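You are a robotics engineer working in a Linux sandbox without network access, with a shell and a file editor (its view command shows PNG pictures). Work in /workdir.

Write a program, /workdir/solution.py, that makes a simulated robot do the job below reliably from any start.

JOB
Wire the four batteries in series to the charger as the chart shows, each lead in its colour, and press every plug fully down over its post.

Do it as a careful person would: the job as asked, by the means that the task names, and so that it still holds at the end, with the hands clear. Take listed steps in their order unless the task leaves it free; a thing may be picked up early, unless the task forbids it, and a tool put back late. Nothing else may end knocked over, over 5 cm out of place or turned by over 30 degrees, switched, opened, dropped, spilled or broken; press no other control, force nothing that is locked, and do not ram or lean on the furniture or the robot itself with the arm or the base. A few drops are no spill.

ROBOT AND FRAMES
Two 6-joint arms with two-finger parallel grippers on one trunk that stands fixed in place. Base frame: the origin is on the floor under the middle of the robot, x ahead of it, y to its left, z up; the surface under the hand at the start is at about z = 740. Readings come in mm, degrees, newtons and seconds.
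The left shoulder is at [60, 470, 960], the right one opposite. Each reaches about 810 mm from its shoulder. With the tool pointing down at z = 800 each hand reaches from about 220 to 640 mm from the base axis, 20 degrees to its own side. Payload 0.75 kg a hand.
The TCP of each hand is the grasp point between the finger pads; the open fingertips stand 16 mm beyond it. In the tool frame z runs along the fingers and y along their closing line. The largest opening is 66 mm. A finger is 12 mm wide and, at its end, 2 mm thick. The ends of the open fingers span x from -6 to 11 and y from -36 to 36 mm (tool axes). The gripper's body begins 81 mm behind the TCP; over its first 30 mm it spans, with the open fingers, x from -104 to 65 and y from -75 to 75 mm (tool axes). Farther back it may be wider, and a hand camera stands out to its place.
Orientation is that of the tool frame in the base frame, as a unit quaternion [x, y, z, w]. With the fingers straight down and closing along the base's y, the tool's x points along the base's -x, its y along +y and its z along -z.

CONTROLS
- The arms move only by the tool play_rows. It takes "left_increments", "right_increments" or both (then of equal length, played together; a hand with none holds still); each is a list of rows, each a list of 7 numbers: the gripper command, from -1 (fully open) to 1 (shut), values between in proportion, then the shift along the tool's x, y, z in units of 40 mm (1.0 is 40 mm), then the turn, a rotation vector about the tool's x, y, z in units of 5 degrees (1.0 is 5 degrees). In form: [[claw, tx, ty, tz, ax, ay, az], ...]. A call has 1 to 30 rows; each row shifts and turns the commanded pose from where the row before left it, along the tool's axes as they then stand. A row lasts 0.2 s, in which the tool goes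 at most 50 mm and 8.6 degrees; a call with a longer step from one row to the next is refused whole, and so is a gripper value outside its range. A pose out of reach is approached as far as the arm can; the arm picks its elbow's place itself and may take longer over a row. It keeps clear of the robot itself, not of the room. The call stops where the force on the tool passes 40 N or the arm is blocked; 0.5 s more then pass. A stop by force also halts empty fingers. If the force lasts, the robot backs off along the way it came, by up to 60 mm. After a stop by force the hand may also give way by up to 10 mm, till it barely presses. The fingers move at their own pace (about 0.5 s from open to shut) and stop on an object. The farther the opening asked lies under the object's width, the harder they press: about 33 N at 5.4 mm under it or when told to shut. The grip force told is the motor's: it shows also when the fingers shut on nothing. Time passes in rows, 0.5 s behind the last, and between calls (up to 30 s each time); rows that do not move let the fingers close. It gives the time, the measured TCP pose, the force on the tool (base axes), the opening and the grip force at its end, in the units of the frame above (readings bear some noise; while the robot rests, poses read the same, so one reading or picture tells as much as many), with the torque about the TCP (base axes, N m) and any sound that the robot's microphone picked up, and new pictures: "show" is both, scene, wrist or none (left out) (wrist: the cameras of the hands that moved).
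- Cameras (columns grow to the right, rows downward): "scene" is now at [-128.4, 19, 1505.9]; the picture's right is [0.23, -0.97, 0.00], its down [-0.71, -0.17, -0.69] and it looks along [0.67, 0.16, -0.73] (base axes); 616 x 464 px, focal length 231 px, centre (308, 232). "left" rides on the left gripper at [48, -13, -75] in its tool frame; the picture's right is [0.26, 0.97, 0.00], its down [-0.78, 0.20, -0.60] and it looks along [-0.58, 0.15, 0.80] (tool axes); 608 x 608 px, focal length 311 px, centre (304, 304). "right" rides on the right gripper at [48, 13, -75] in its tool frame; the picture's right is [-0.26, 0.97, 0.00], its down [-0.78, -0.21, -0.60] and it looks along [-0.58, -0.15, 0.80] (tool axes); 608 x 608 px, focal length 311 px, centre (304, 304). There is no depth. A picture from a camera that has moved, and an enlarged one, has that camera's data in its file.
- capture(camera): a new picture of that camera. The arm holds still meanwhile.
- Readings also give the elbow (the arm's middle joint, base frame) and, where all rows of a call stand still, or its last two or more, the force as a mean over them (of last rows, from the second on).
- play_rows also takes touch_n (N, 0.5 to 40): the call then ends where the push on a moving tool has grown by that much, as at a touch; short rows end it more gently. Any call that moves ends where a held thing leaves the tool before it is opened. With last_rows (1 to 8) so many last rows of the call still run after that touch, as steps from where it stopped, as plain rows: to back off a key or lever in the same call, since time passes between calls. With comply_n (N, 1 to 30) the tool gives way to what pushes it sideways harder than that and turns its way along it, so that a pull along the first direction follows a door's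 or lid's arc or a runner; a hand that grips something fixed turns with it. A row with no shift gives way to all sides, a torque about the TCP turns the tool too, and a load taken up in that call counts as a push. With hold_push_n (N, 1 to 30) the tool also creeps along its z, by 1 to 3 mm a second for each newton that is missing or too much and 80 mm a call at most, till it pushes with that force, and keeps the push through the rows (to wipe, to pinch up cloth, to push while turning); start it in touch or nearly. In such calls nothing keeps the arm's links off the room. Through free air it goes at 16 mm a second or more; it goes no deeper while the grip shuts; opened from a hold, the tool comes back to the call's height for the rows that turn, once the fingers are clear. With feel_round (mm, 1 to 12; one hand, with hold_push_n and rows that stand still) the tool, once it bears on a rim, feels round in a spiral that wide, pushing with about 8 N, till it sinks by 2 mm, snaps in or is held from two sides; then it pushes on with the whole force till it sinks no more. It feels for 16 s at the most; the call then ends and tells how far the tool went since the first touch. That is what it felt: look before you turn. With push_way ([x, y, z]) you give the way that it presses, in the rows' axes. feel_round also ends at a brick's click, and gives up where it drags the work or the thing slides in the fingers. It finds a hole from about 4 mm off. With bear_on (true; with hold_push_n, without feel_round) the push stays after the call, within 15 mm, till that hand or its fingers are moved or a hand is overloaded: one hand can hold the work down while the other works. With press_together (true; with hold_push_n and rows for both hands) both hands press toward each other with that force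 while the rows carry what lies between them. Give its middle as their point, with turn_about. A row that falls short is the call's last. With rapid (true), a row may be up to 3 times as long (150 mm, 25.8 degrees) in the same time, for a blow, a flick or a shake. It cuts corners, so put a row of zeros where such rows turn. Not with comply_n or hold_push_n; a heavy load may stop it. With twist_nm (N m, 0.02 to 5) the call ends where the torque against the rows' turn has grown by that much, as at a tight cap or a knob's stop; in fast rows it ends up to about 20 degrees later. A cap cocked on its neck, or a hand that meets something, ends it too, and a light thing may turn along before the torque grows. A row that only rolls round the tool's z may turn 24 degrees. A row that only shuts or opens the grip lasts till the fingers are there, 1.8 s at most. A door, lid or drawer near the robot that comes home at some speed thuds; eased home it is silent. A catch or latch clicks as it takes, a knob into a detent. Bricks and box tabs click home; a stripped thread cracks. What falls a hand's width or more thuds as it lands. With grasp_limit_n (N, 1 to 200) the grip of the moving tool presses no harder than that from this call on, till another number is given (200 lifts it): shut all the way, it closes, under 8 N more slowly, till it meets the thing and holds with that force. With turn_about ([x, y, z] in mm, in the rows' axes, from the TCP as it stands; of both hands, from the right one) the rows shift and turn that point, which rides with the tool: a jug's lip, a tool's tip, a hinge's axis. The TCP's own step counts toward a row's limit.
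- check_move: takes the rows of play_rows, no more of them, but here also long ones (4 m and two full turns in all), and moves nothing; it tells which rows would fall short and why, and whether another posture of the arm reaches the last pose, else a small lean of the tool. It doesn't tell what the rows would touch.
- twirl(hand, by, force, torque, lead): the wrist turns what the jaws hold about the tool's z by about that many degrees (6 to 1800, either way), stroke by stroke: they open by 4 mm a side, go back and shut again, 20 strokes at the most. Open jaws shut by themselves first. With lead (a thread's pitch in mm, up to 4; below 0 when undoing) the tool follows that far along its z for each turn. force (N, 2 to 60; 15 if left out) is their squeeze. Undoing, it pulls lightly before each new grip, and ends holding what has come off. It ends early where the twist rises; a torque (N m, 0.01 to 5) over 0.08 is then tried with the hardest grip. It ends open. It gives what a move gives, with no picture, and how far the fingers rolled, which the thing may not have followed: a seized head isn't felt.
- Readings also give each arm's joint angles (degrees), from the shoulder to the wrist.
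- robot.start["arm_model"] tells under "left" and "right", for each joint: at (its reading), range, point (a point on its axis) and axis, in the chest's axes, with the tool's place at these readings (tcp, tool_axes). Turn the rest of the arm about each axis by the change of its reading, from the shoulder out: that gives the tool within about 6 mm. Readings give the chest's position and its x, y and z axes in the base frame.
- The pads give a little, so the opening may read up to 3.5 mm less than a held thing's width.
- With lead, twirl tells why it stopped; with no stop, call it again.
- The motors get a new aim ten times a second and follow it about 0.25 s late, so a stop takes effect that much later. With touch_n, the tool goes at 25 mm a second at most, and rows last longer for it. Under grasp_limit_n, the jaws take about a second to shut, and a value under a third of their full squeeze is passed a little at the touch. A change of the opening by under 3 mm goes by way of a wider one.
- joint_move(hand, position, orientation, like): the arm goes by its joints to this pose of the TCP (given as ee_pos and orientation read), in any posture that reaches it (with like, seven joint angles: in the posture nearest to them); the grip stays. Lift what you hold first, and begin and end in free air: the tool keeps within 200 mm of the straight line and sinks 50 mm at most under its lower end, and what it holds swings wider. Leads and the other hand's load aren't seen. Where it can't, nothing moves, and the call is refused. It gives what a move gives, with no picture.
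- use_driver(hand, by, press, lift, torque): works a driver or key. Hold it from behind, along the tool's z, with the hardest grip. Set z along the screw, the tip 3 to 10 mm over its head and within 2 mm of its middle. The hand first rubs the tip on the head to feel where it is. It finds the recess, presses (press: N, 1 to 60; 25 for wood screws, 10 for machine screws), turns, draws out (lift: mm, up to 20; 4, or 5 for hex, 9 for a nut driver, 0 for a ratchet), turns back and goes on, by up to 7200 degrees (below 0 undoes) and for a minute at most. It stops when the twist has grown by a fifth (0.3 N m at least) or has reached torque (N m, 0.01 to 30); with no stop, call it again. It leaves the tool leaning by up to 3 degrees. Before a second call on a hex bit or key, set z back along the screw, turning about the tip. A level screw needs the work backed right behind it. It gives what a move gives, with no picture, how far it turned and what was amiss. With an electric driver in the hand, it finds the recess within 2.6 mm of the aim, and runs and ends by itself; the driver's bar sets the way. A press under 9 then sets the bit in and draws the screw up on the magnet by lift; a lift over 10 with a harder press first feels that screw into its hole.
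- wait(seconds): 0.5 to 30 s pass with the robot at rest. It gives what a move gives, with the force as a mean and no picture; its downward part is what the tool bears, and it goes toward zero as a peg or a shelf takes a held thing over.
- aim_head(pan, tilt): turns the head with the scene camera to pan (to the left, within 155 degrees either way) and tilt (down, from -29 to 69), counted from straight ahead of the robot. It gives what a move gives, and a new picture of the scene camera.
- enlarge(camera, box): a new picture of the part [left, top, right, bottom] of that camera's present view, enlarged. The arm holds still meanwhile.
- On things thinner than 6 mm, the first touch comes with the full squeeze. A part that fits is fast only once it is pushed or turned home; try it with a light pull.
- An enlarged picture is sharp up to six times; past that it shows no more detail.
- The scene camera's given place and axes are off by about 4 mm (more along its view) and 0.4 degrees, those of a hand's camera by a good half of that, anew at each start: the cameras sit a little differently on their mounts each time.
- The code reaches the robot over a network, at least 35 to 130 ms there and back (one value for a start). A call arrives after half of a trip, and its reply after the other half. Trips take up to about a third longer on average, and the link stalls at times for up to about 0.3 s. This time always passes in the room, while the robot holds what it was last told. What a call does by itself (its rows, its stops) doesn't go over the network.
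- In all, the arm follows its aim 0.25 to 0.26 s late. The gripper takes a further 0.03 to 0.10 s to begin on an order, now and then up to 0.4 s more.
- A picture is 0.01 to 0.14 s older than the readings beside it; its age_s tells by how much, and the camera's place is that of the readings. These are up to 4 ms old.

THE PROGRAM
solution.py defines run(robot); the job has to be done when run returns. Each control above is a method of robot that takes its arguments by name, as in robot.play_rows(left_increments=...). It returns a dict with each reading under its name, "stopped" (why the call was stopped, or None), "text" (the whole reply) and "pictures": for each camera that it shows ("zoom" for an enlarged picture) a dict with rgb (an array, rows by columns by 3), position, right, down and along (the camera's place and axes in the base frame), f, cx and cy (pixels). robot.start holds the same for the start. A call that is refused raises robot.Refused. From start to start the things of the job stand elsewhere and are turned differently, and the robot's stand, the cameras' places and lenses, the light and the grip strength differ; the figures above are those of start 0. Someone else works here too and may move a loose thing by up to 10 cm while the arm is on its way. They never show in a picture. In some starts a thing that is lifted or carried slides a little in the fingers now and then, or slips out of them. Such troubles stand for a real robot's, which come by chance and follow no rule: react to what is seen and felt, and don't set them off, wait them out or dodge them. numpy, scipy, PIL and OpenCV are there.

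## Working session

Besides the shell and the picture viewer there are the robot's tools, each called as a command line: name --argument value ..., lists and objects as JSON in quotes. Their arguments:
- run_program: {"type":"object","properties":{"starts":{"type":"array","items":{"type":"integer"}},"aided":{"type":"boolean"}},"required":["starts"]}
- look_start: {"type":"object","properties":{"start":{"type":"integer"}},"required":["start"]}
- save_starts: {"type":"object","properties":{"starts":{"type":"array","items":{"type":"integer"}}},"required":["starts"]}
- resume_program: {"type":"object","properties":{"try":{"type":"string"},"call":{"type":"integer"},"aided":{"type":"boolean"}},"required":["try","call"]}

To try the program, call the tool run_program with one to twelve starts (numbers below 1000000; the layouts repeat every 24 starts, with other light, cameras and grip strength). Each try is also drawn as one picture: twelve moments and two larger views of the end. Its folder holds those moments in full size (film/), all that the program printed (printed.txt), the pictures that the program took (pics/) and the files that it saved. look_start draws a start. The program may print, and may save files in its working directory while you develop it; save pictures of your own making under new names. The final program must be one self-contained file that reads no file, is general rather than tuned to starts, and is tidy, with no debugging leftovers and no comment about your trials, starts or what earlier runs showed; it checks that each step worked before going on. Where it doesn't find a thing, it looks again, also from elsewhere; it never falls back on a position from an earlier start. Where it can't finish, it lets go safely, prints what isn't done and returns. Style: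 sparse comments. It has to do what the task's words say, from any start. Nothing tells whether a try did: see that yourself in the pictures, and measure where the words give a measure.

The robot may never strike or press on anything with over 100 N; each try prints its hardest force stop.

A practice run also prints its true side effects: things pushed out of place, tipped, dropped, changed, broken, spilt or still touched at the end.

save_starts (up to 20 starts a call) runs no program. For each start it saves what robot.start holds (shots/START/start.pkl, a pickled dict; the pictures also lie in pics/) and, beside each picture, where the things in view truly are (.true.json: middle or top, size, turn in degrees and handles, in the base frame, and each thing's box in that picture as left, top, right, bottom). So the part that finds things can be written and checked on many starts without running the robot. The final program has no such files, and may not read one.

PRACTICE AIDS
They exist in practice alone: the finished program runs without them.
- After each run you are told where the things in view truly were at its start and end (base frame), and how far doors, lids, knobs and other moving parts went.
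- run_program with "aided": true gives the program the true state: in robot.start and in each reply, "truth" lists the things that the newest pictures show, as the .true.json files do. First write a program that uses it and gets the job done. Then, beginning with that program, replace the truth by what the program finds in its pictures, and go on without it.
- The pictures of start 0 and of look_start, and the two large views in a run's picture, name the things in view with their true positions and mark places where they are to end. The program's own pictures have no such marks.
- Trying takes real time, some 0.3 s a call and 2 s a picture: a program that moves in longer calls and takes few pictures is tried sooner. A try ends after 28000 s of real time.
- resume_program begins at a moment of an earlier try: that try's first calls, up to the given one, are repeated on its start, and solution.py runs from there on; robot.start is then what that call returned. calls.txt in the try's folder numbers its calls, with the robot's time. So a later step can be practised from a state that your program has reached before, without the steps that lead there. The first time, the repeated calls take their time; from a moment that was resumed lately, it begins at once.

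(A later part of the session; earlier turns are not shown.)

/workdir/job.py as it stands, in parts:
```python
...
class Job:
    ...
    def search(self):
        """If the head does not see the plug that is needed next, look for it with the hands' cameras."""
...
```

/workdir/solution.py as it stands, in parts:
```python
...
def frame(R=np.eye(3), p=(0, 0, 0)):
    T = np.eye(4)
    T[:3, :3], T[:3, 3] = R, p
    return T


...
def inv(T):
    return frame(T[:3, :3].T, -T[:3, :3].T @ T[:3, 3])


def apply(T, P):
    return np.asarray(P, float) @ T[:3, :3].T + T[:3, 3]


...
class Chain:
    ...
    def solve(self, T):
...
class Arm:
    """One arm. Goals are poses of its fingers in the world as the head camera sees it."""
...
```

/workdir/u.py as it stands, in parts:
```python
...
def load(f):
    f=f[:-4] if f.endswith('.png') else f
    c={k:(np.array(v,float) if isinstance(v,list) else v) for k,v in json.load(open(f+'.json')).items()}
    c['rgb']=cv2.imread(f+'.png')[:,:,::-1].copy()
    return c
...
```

View /workdir/viz/a.png

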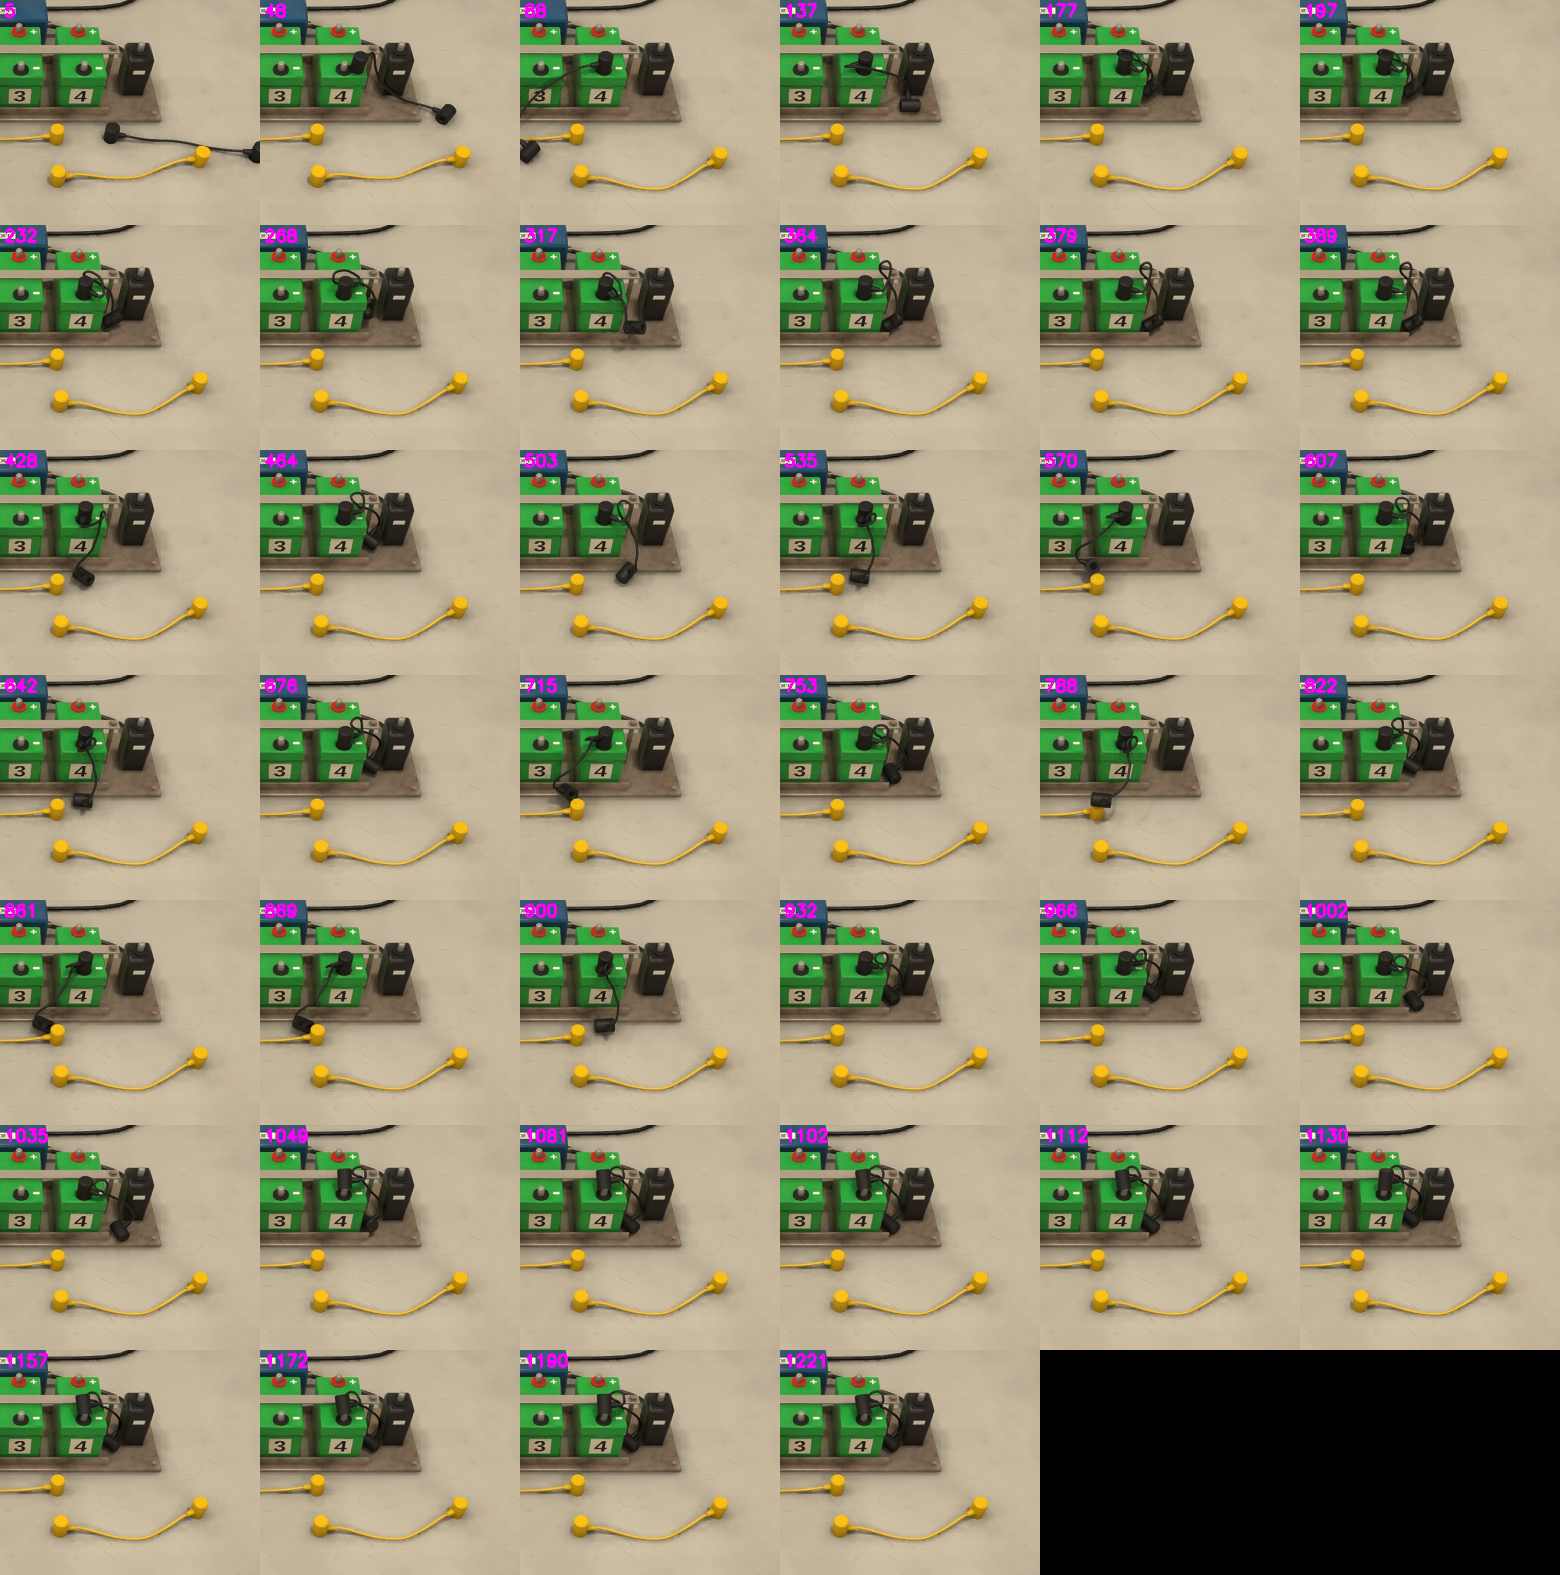

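View /workdir/viz/c.png

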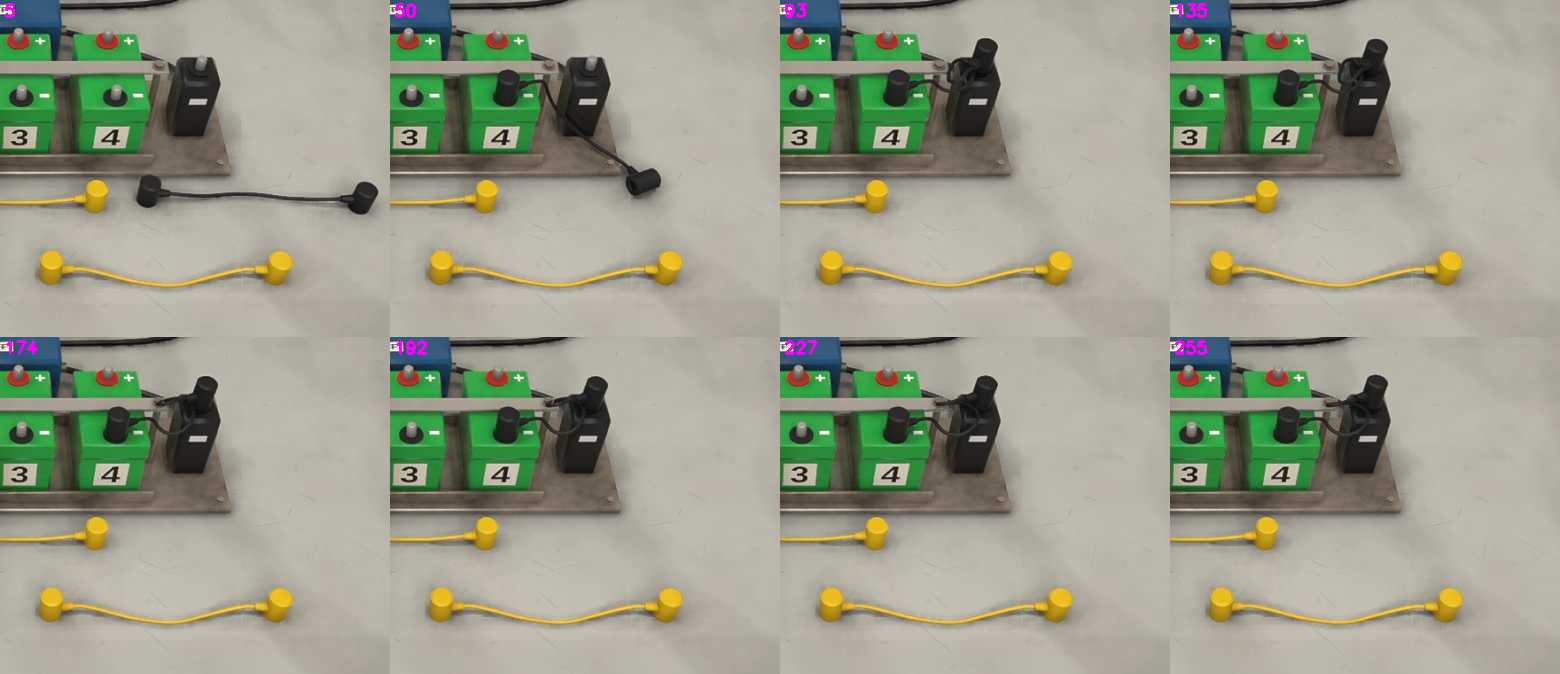

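View /workdir/viz/d.png

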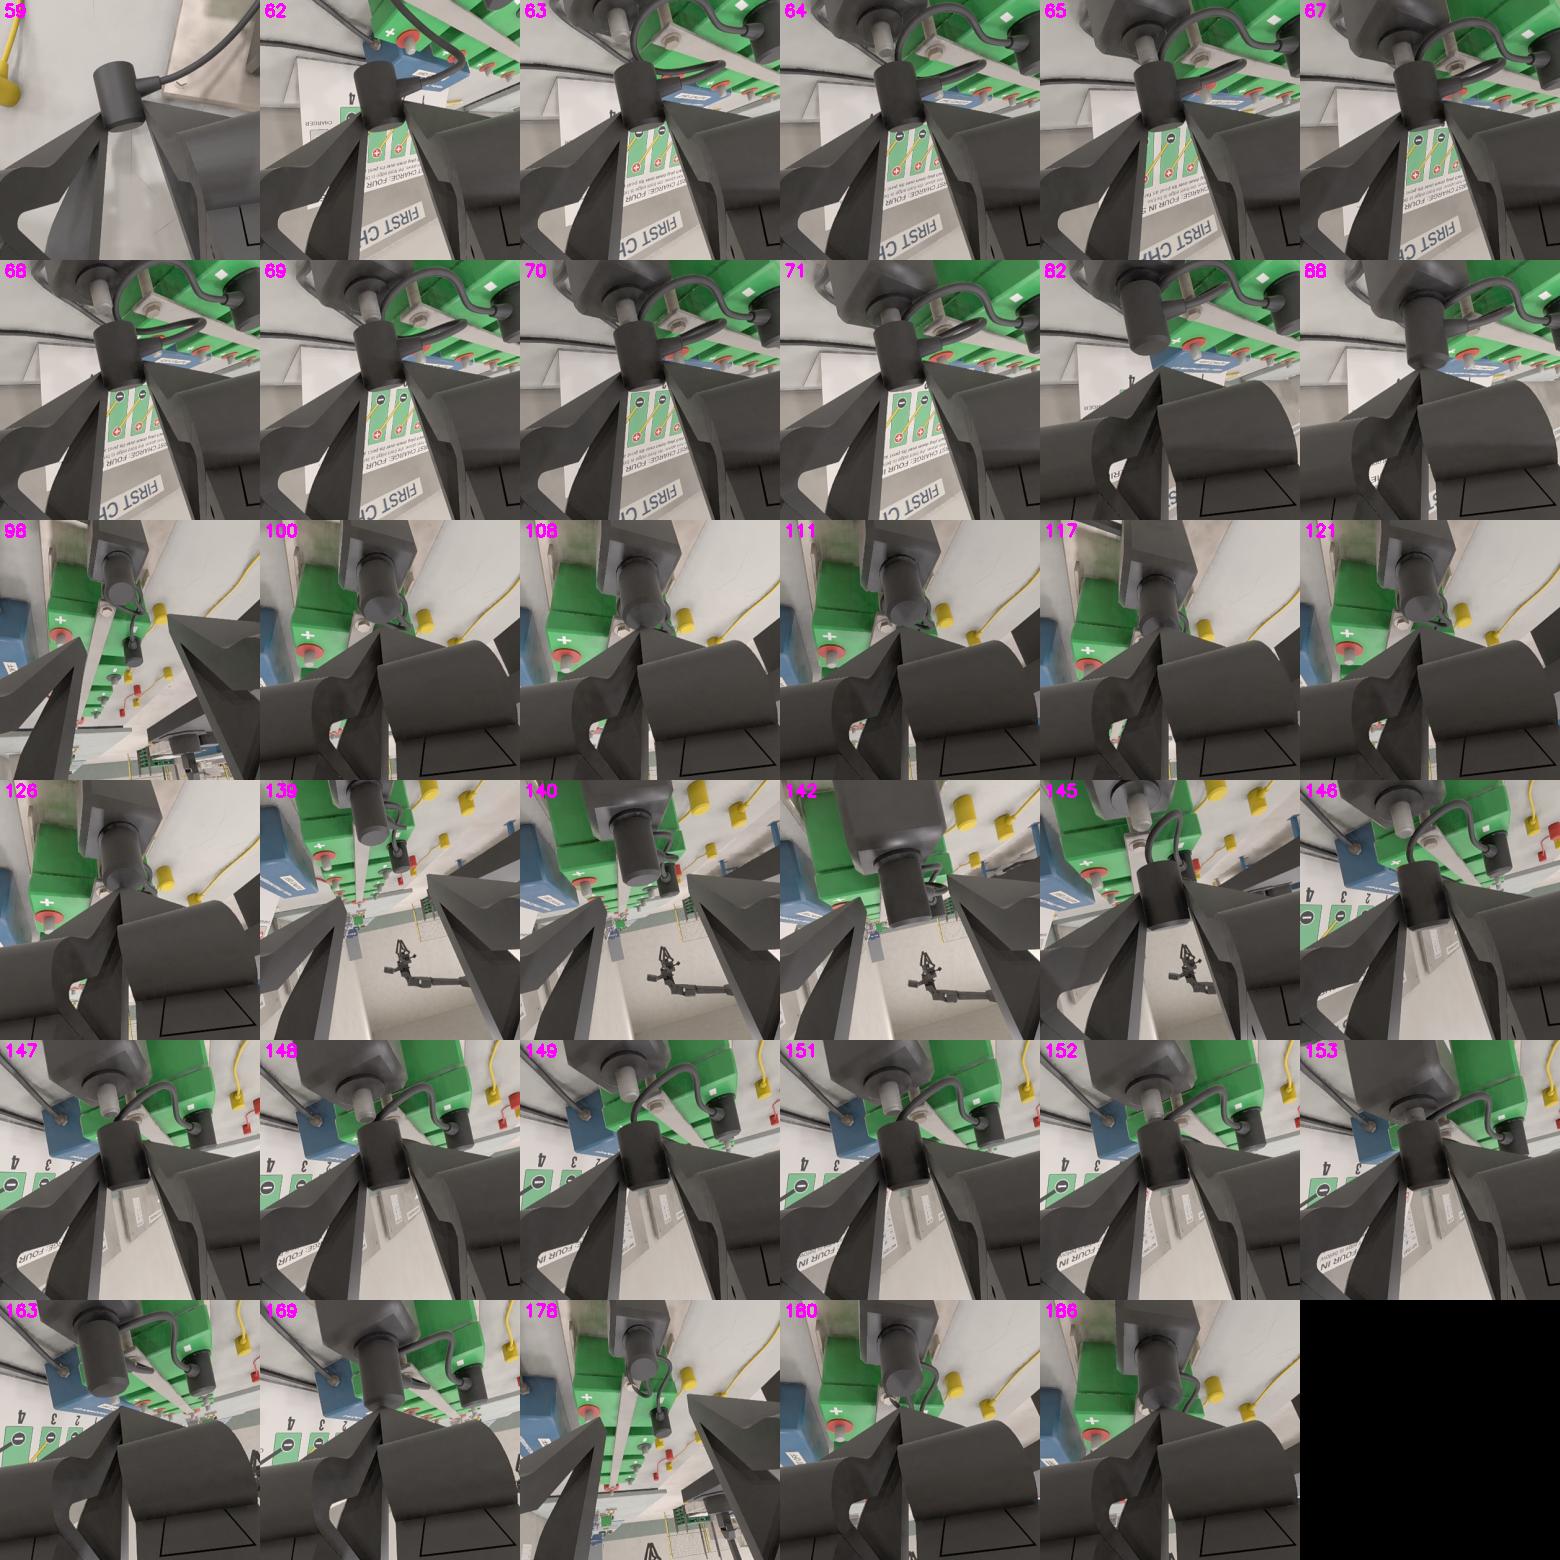

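```bash
cd /workdir && grep -n "def mount" -A26 job.py; grep -c "does not go onto" runs/04[5-9]*/printed.txt runs/05*/printed.txt | grep -v ':0'; grep -c "While getting" runs/04*/printed.txt runs/05*/printed.txt | grep -v ':0'; ls runs | wc -l; sed -n 1,60p runs/056_start2477/log.txt | cut -c1-230
```

```text
339:    def mount(self, plan):
340-        """Lower the held plug over the tip of its post."""
341-        arm = plan.arm
342-
343-        def lower(height, aim, span=0):
344-            if arm.margin(plan.goal @ inv(arm.held)) < 0.5 or gap(arm.held, inv(plan.grip))[1] > 12:
345-                self.planner.adapt(plan)
346-            arm.move(shifted(plan.goal, (*aim, height)) @ inv(arm.held), step=6, look=True)
347-            return apply(self.sight(plan, span), (0, 0, -15)) - (*aim, -15)
348-
349-        with suppress(Retry):  # from this high the rack may be out of view
350-            self.sight(plan, 45)
351-        for aim in [(0, 0)] * 3 + [(2.5, 0), (-2.5, 0), (0, 2.5), (0, -2.5)]:
352-            lower(31, aim, 25)
353-            lower(24, aim)
354-            if norm(lower(18.5, aim)[:2]) < 2.5:
355-                foot = lower(7, aim)
356-                if foot[2] < 11.5 and norm(foot[:2]) < 6:
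357-                    return
358-        raise Retry(f'the {plan.plug.colour} plug does not go onto {plan.post}')
359-
360-    def insert(self, plan):
361-        """Push the held plug down its post as far as the fingers' friction allows."""
362-        arm, plug = plan.arm, plan.plug
363-        plug.pose, plug.post = turned(yaw(arm.hand @ arm.held), plan.goal[:3, 3]), plan.post
364-        plug.sights = []
365-        self.home[plan.post] = plug
runs/053_start1001/printed.txt:1
runs/053_start1008/printed.txt:1
runs/057_start3000/printed.txt:1
runs/057_start3004/printed.txt:1
runs/058_start3010/printed.txt:1
runs/059_start3015/printed.txt:1
runs/059_start3015/printed.txt:1
163
   0    tips left [ 6.4 -4.2 -1.6] 266/387
   0    tips right [3.1 0.7 0.6] 256/400
   6    rack left [-2.1  2.9 -2. ] [-1.4  1.1  1.4] (np.float64(366.0), np.float64(576.0))
   6    CAL left [-60.  26.  57.   0.  98. -60.] [ 0.1 -2.1 -0.5  1.4 -1.1 -1.4] 2 [0. 0. 0. 0. 0. 0. 0. 0. 0. 0. 0. 0.]
   6    rack right [13.  -2.8  1.2] [-0.1 -0.5 -2.1] (np.float64(398.0), np.float64(601.0))
   6    CAL right [52. 28. 58.  0. 95. 52.] [-7.1 -6.   0.5  0.1  0.5  2.1] 3 [0. 0. 0. 0. 0. 0. 0. 0. 0. 0. 0. 0.]
   6 survey r[466 405]0.80/3~0.9 r[403 195]0.79/2~0.9 y[331 257]0.80/2~1.0 y[374 133]0.79/1~0.9 y[377 -75]0.78/2~0.9 y[421 -81]0.78/4~0.9 y[ 333 -291]0.76/2~0.9 y[379  43]0.72/1~1.0 b[ 322 -382]0.75/3~0.8 b[ 314 -163]0.74/1~0.8
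   6   CAUGHT yellow [ 333.  -290.7  755.3] black [-6.8  0.6] 0
   6    route room 53 n 37
   6 PLAN right black p[ 322.1 -381.5  755.5] tilt 3 boot 90/-2 -> [ 395. -400.  756.] boot 90 lay 90 cost 2.8 grip az 180 tilt 30 [ 38.  38. 114. -33.  53. 156.]
   8   inspect 0.71 p[ 327. -381.  754.] tilt 2 boot 91/-1 off [ 4.9  0.6 -1.5]
   9   near 28 59/95 p[ 322.1 -381.5  755.3] tilt 2 boot 91/-2 miss [ -5.5  -0.7 -27.1] F [-0.2  0.6  2.9] 
  10   near 0 66/106 p[ 322.1 -381.5  755.3] tilt 3 boot 91/-3 miss [ 1.6  0.6 -1.1] F [1.1 1.2 3.4] 
  11   width 21.1
  12   held [ 0.9  0.  10.3] [-24.6   0.3 -51.8] 0.78 
  27 survey r[466 405]0.80/3~0.9 r[403 195]0.78/2~0.9 y[331 257]0.81/2~1.0 y[376 -78]0.79/1~0.9 y[374 133]0.79/1~0.9 y[421 -81]0.78/3~0.9 y[ 379 -296]0.72/1~0.9 y[379  43]0.72/2~1.0 b[ 395 -402]0.77/4~0.7 b[ 420 -184]0.66/90~0.7
  27    route room 68 n 72
  27 PLAN right black p[ 394.6 -401.8  755.8] tilt 4 boot 85/3 -> 4 - boot -70 lay -115 cost 5.3 grip az 180 tilt 30 [ 26.  41. 104. -31.  52. 146.]
  29   inspect 0.70 p[ 399.2 -400.9  753.9] tilt 5 boot 90/5 off [ 4.7  0.9 -1.9]
  29    route room 69 n 71
  30   near 28 65/94 p[ 394.6 -401.8  755.9] tilt 5 boot 90/5 miss [ -3.5  -1.7 -26.9] F [1.2 2.7 2.6] 
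  31   near 0 72/111 p[ 394.6 -401.8  755.9] tilt 2 boot 92/2 miss [ 0.6 -3.   1.5] F [-2.  -1.2  4.1] 
  32   width 20.9
  33   held [1.3 0.  7.7] [-25.6   1.1 -51.2] 0.80 
  33    adapt 0 0.0
  36   held [1.9 0.2 7.2] [-23.2   1.3 -52.4] 0.72 
  36    rack right [-5.   2.6  0.8] [-0.3  0.4 -0.3] (np.float64(301.0), np.float64(870.0))
  36    CAL right [ 23.  56.  45.  26.  81. -93.] [-0.3 -4.3 -0.3  0.3 -0.4  0.3] 1 [ 0.3 -0.1  0.1  0.4  0.4 -1.5 -2.5 -5.4 -0.   0.2 -0.5  0. ]
  36   foot [ 11.6 -23.7  38.3] lean [ 0.8 -2.4] F [-12.6  -5.3  -1. ]
  37   held [1.5 0.  7.5] [-25.4   0.8 -51.3] 0.81 
  37    rack right [-0.2 -0.  -0.1] [-0.1 -0.   0. ] (np.float64(317.0), np.float64(872.0))
  37    CAL right [ 27.  57.  44.  23.  81. -90.] [-0.  -0.9  0.1  0.3 -0.1  0.2] 0 [-0.  -0.1  0.   0.4  0.3 -2.  -4.2 -5.7 -0.1  0.7  0.2 -0.1]
  37   foot [ 2.2 -1.4 29.7] lean [-0.7  2.6] F [-11.1  -6.3   0.1]
  38   held [1.6 0.1 7.4] [-24.4   1.2 -51.9] 0.77 
  38    rack right [-0.3  0.3  0. ] [0.1 0.  0.1] (np.float64(303.0), np.float64(850.0))
  38    CAL right [ 26.  57.  46.  26.  79. -92.] [ 0.3 -1.1  0.   0.2 -0.1  0.1] 0 [-0.  -0.1  0.   0.4  0.3 -2.  -4.2 -5.7 -0.1  0.7  0.2 -0.1]
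  38   foot [ 3.2 -2.6 22.7] lean [-0.1 -0.7] F [11.5  5.9  1.2]
  39   held [1.7 0.2 7.3] [-23.6   1.2 -52.2] 0.73 
  39    rack right [ 0.2 -0.2 -0.1] [-0.1 -0.1 -0. ] (np.float64(290.0), np.float64(819.0))
  39    CAL right [ 27.  57.  46.  25.  79. -92.] [ 0.1 -1.   0.2  0.3 -0.1  0.1] 0 [-0.  -0.1  0.   0.4  0.3 -2.  -4.2 -5.7 -0.1  0.7  0.2 -0.1]
  39   foot [ 0.  -0.1 19. ] lean [ 0.2 -0.6] F [-12.5  -6.1  -0.9]
  40   held [2.2 0.3 6.8] [-20.9   1.8 -53.3] 0.57 
  40    rack right [ 0.2 -0.2  0.1] [ 0.2  0.1 -0. ] (np.float64(253.0), np.float64(739.0))
  40    CAL right [ 27.  58.  46.  24.  78. -93.] [-0.2 -0.7  0.1  0.1 -0.2  0.2] 0 [-0.  -0.1  0.   0.4  0.3 -2.  -4.2 -5.7 -0.1  0.7  0.2 -0.1]
  40   foot [-0.   0.4  9.2] lean [-0.4  0. ] F [-4.2 -2.7  4.6]
  41    sink 2 [0.4 0.7 6.5] [-11.7  -5.7   3.5]
  42    sink 4 [0.5 0.5 6. ] [7.7 3.9 8.7]
  43    sink 6 [0.2 0.5 5.6] [-10.1  -4.6   5.9]
  44    sink 8 [0.6 0.3 4.5] [ 2.   1.  17.4]
  45    sink 10 [ 0.8 -0.2 -1.2] [ 3.9  2.1 17. ]
  49    rack right [-0.4  0.   0.1] [-0.2 -0.1 -0.1] (np.float64(307.0), np.float64(843.0))
  49    CAL right [ 27.  58.  42.  24.  83. -90.] [ 0.3 -0.9 -0.1  0.3 -0.1  0.2] 0 [-0.  -0.1  0.   0.4  0.3 -2.  -4.2 -5.7 -0.1  0.7  0.2 -0.1]
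  49    posted 4 - [ 0.1  0.7 -1.7] lean [-0.1  2.6] 38/50 core 1.00
  52    sink 5 [ 0.6 -0.9 -0.1] [4.2 3.  4.5]
  53    sink 12 [ 0.8 -1.1 -0.4] [-12.2  -5.7  18.2]
  54    sink 20 [ 0.6 -1.2 -0.5] [ 7.9  5.1 19.6]
  55    rack right [ 0.5 -0.1 -0.2] [ 0.1  0.1 -0.1] (np.float64(285.0), np.float64(811.0))
  55    CAL right [ 27.  57.  44.  23.  81. -92.] [-0.2 -0.7  0.2  0.2 -0.2  0.3] 0 [-0.  -0.1  0.   0.4  0.3 -2.  -4.2 -5.7 -0.1  0.7  0.2 -0.1]
  55   press [ 0.1 -1.  -0.2] F [ 8.   4.8 20.3]
  62    proud 4 - -1.3 [-0.9 -0.1 -0.6] [22.2 39. ] core 1.00
```

```bash
cd /workdir && cat > t70.py <<'E'
import sys,glob,json,numpy as np,pickle
import solution as S
np.set_printoptions(precision=1,suppress=True,linewidth=200)
d=sorted(glob.glob('runs/'+sys.argv[1]+'*'))[-1]; side=sys.argv[2]; a,b=int(sys.argv[3]),int(sys.argv[4])
st=pickle.load(open(sorted(glob.glob('shots/*/start.pkl'))[0],'rb'))
class R: start=st
arm=S.Arm(R,side)
n=lambda f:int(f.split('/')[-1].split('_')[0])
for f in sorted(glob.glob(d+'/pics/*_%s.json'%side),key=n):
    if a<=n(f)<=b:
        j=json.load(open(f))
        if n(f)==a and len(sys.argv)>5: print(j)
        T=S.frame(S.Rot.from_matrix(np.column_stack([j['right'],j['down'],j['along']])).as_matrix(),j['position'])@S.inv(arm.camera)
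        print(n(f),S.apply(T,(0,0,20)),arm.chain.solve(T))
E
python3 t70.py 059_start3015 right 93 131 v
```

```text
{'position': [372.8, -30.7, 917.9], 'right': [-0.7769, -0.6069, -0.1678], 'down': [-0.6081, 0.7923, -0.05], 'along': [0.1634, 0.0631, -0.9845], 'f': 311.4, 'cx': 304.0, 'cy': 304.0, 'age_s': 0.033}
93 [400.1 -37.4 814.7] [ 66.2  69.5  37.  -38.5  87.9 -66.7]
94 [406.2 -23.6 771.4] [ 66.2  77.3  29.7 -38.4  86.4 -65.7]
95 [413.  -30.2 746.2] [ 64.8  78.6  31.2 -37.2  83.  -65. ]
96 [409.8 -36.1 739.1] [ 64.3  78.6  32.1 -35.5  83.  -65.7]
97 [413.  -37.9 739.9] [ 64.1  78.5  32.5 -36.4  82.8 -65.4]
98 [414.7 -31.9 744.3] [ 64.1  78.6  31.1 -35.9  82.8 -65.2]
101 [411.9 -35.6 770.5] [ 64.1  75.   33.1 -35.6  84.7 -66.6]
104 [ 546.9 -235.   925.9] [   8.5   66.1   28.1   48.8  103.8 -102.6]
105 [ 551.7 -237.2  894. ] [   8.2   69.5   27.7   48.3  102.3 -104.6]
106 [ 551.8 -239.6  881.4] [   6.1   68.4   36.3   54.2   97.8 -107.2]
107 [ 555.8 -240.7  885.3] [   5.8   70.8   31.4   55.3  100.6 -103.3]
108 [ 556.6 -240.6  875. ] [   5.7   71.5   32.4   55.7   99.5 -104.1]
109 [ 550.1 -235.8  886.1] [   6.    66.6   40.    56.2   95.9 -108. ]
111 [ 554.8 -242.6  887.6] [   5.8   68.5   34.8   54.4   98.7 -106.6]
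112 [ 554.8 -243.5  880.9] [   5.7   68.5   35.9   54.    97.7 -107.8]
113 [ 555.  -239.8  895.6] [   5.6   68.5   34.6   56.5   99.3 -104.7]
114 [ 554.6 -242.1  884.7] [   5.8   68.5   35.4   54.4   98.1 -107.4]
115 [ 554.9 -239.9  881.8] [   5.7   70.2   34.    56.2   99.1 -105.2]
116 [ 555.4 -237.9  876.2] [   6.2   70.5   33.5   54.8   98.5 -104.2]
117 [ 557.3 -239.   893.3] [   5.9   69.5   32.4   55.5   99.8 -103.3]
118 [ 557.5 -241.8  887.8] [   5.8   68.8   34.    54.3   98.5 -106.5]
120 [ 557.3 -242.6  878. ] [   5.8   69.2   35.    54.1   97.5 -107.6]
121 [ 553.8 -238.8  894.4] [   5.7   67.9   35.9   56.3   98.5 -104.9]
122 [ 552.5 -243.3  886.7] [   5.8   67.7   36.3   53.9   98.1 -107.1]
123 [ 553.4 -241.2  877.9] [   5.5   71.4   32.8   56.4  100.4 -106.4]
124 [ 553.6 -235.3  892.4] [   6.    69.5   33.9   57.3   99.7 -105.5]
125 [ 553.9 -239.9  886.5] [   6.    69.5   33.4   54.8   99.6 -107.6]
126 [ 556.1 -239.7  880.7] [   6.    70.6   32.4   54.7   99.5 -107.8]
127 [ 554.6 -241.9  868.6] [   5.7   70.8   34.5   54.7   98.2 -109.4]
129 [ 549.7 -240.3  889.2] [   5.4   66.6   40.    56.8   96.8 -109.7]
130 [ 553.6 -244.3  888.7] [   5.6   68.9   34.2   54.6   99.7 -107.9]
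131 [ 554.2 -243.7  882.3] [   5.5   68.6   36.2   55.    98.  -109.6]
```

```bash
cd /workdir && ls runs/053_start1001; grep -c "does not go onto" runs/0[45]*/log.txt | grep -v ':0'; ls runs/0[45]*/log.txt | wc -l; grep -h "getting clear\|cannot go that way" runs/0[45]*/log.txt runs/0[45]*/printed.txt | head; cat > t71.py <<'E'
import glob,re,collections
C=collections.defaultdict(list)
for f in sorted(glob.glob('runs/04[4-9]*/log.txt')+glob.glob('runs/05*/log.txt')):
    cur=None
    for l in open(f):
        if ' PLAN ' in l or ' survey' in l:
            if cur and cur[1]: C[cur[0]].append((cur[1],f[5:18],cur[2]))
            cur=None
            m=re.search(r'-> (charger .|\d .) boot.*grip (az \S+ tilt \S+)',l)
            if m: cur=[m.group(1),0,l.split()[0]+' '+m.group(2)]
        elif ' foot ' in l and cur: cur[1]+=1
    
for k,v in C.items():
    print(k,len(v),sorted(collections.Counter(x[0] for x in v).items()))
    print('    ',[x for x in v if x[0]>14])
E
python3 t71.py
```

```text
calls.txt
ck_0006_plan.pkl
ck_0021_step.pkl
ck_0025_plan.pkl
ck_0035_mount.pkl
ck_0053_step.pkl
ck_0058_plan.pkl
ck_0065_mount.pkl
ck_0087_step.pkl
ck_0091_plan.pkl
ck_0099_mount.pkl
ck_0119_step.pkl
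ck_0123_plan.pkl
ck_0130_mount.pkl
ck_0152_step.pkl
ck_0157_plan.pkl
ck_0164_mount.pkl
ck_0189_step.pkl
ck_0193_plan.pkl
ck_0200_mount.pkl
ck_0234_step.pkl
ck_0238_plan.pkl
ck_0246_mount.pkl
ck_0266_step.pkl
ck_0270_plan.pkl
ck_0278_mount.pkl
ck_0297_step.pkl
ck_0301_plan.pkl
ck_0308_mount.pkl
ck_0329_step.pkl
ck_0333_plan.pkl
ck_0341_mount.pkl
ck_0374_step.pkl
ck_0377_plan.pkl
ck_0385_mount.pkl
ck_0403_step.pkl
film
film.png
log.txt
pics
printed.txt
solution.py
runs/053_start1001/log.txt:1
runs/053_start1008/log.txt:1
68
 257 RETRY the left arm cannot go that way
 403 RETRY the left arm cannot go that way
Starting the step anew: the left arm cannot go that way
Starting the step anew: the left arm cannot go that way
While getting clear: the right arm cannot go that way
4 - 45 [(5, 38), (8, 2), (9, 4), (13, 1)]
     []
charger - 44 [(4, 1), (5, 29), (8, 5), (9, 5), (11, 1), (12, 1), (14, 1), (48, 1)]
     [(48, '047_start22/l', '6 az -10 tilt 30')]
3 - 41 [(5, 32), (8, 2), (9, 4), (11, 1), (12, 2)]
     []
4 + 39 [(4, 1), (5, 18), (8, 3), (9, 5), (10, 1), (12, 5), (13, 3), (21, 1), (28, 2)]
     [(28, '048_start40/l', '123 az -100 tilt 50'), (28, '049_start2012', '106 az -120 tilt 50'), (21, '054_start2419', '120 az -110 tilt 50')]
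2 - 44 [(5, 25), (8, 6), (9, 8), (11, 1), (12, 1), (13, 2), (22, 1)]
     [(22, '048_start40/l', '181 az 150 tilt 35')]
3 + 38 [(4, 3), (5, 13), (7, 1), (8, 10), (9, 3), (12, 3), (15, 1), (18, 1), (20, 1), (26, 2)]
     [(18, '048_start42/l', '254 az 150 tilt 60'), (20, '054_start2423', '251 az -70 tilt 50'), (26, '055_start2424', '292 az -110 tilt 50'), (26, '055_start2424', '333 az 180 tilt 50'), (15, '056_start2465', '209 az -140 tilt 50')]
1 - 42 [(5, 33), (8, 2), (9, 5), (11, 1), (19, 1)]
     [(19, '052_start1001', '255 az 100 tilt 55')]
2 + 40 [(5, 19), (8, 5), (9, 11), (12, 2), (13, 2), (25, 1)]
     [(25, '053_start1013', '291 az 100 tilt 50')]
charger + 42 [(1, 1), (2, 1), (5, 26), (8, 2), (9, 4), (11, 1), (12, 3), (16, 1), (20, 1), (23, 1), (28, 1)]
     [(23, '052_start1001', '449 az 160 tilt 25'), (28, '053_start1008', '630 az 160 tilt 25'), (20, '053_start1008', '674 az 100 tilt 50'), (16, '056_start2453', '294 az 160 tilt 25')]
1 + 38 [(4, 1), (5, 18), (8, 2), (9, 5), (12, 2), (13, 3), (19, 1), (20, 2), (21, 2), (24, 1), (27, 1)]
     [(21, '048_start42/l', '408 az 90 tilt 50'), (20, '048_start71/l', '390 az 110 tilt 50'), (24, '049_start2023', '358 az 100 tilt 50'), (21, '050_start2022', '441 az 100 tilt 50'), (27, '053_start1001', '333 az 90 tilt 50'), (20, '054_start2423', '416 az 100 tilt 50'), (19, '055_start2441', '344 az 100 tilt 50')]
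```

```bash
cd /workdir && for r in 057_start3000 057_start3004 058_start3010 053_start1001 053_start1008; do echo $r; ls runs/$r/pics | grep png | sort -n | sed 's/.png//' | awk -F_ '{ if($2=="zoom"){ if(n>20) print "  ",s,e,side,n; n=0 } else { if(n==0) s=$1; e=$1; side=$2; n++ } }'; done
```

```text
057_start3000
   147 191 right 27
   378 411 left 31
057_start3004
   127 163 right 31
058_start3010
   298 330 left 29
053_start1001
   377 411 left 31
053_start1008
   691 725 left 32
   735 774 left 26
```

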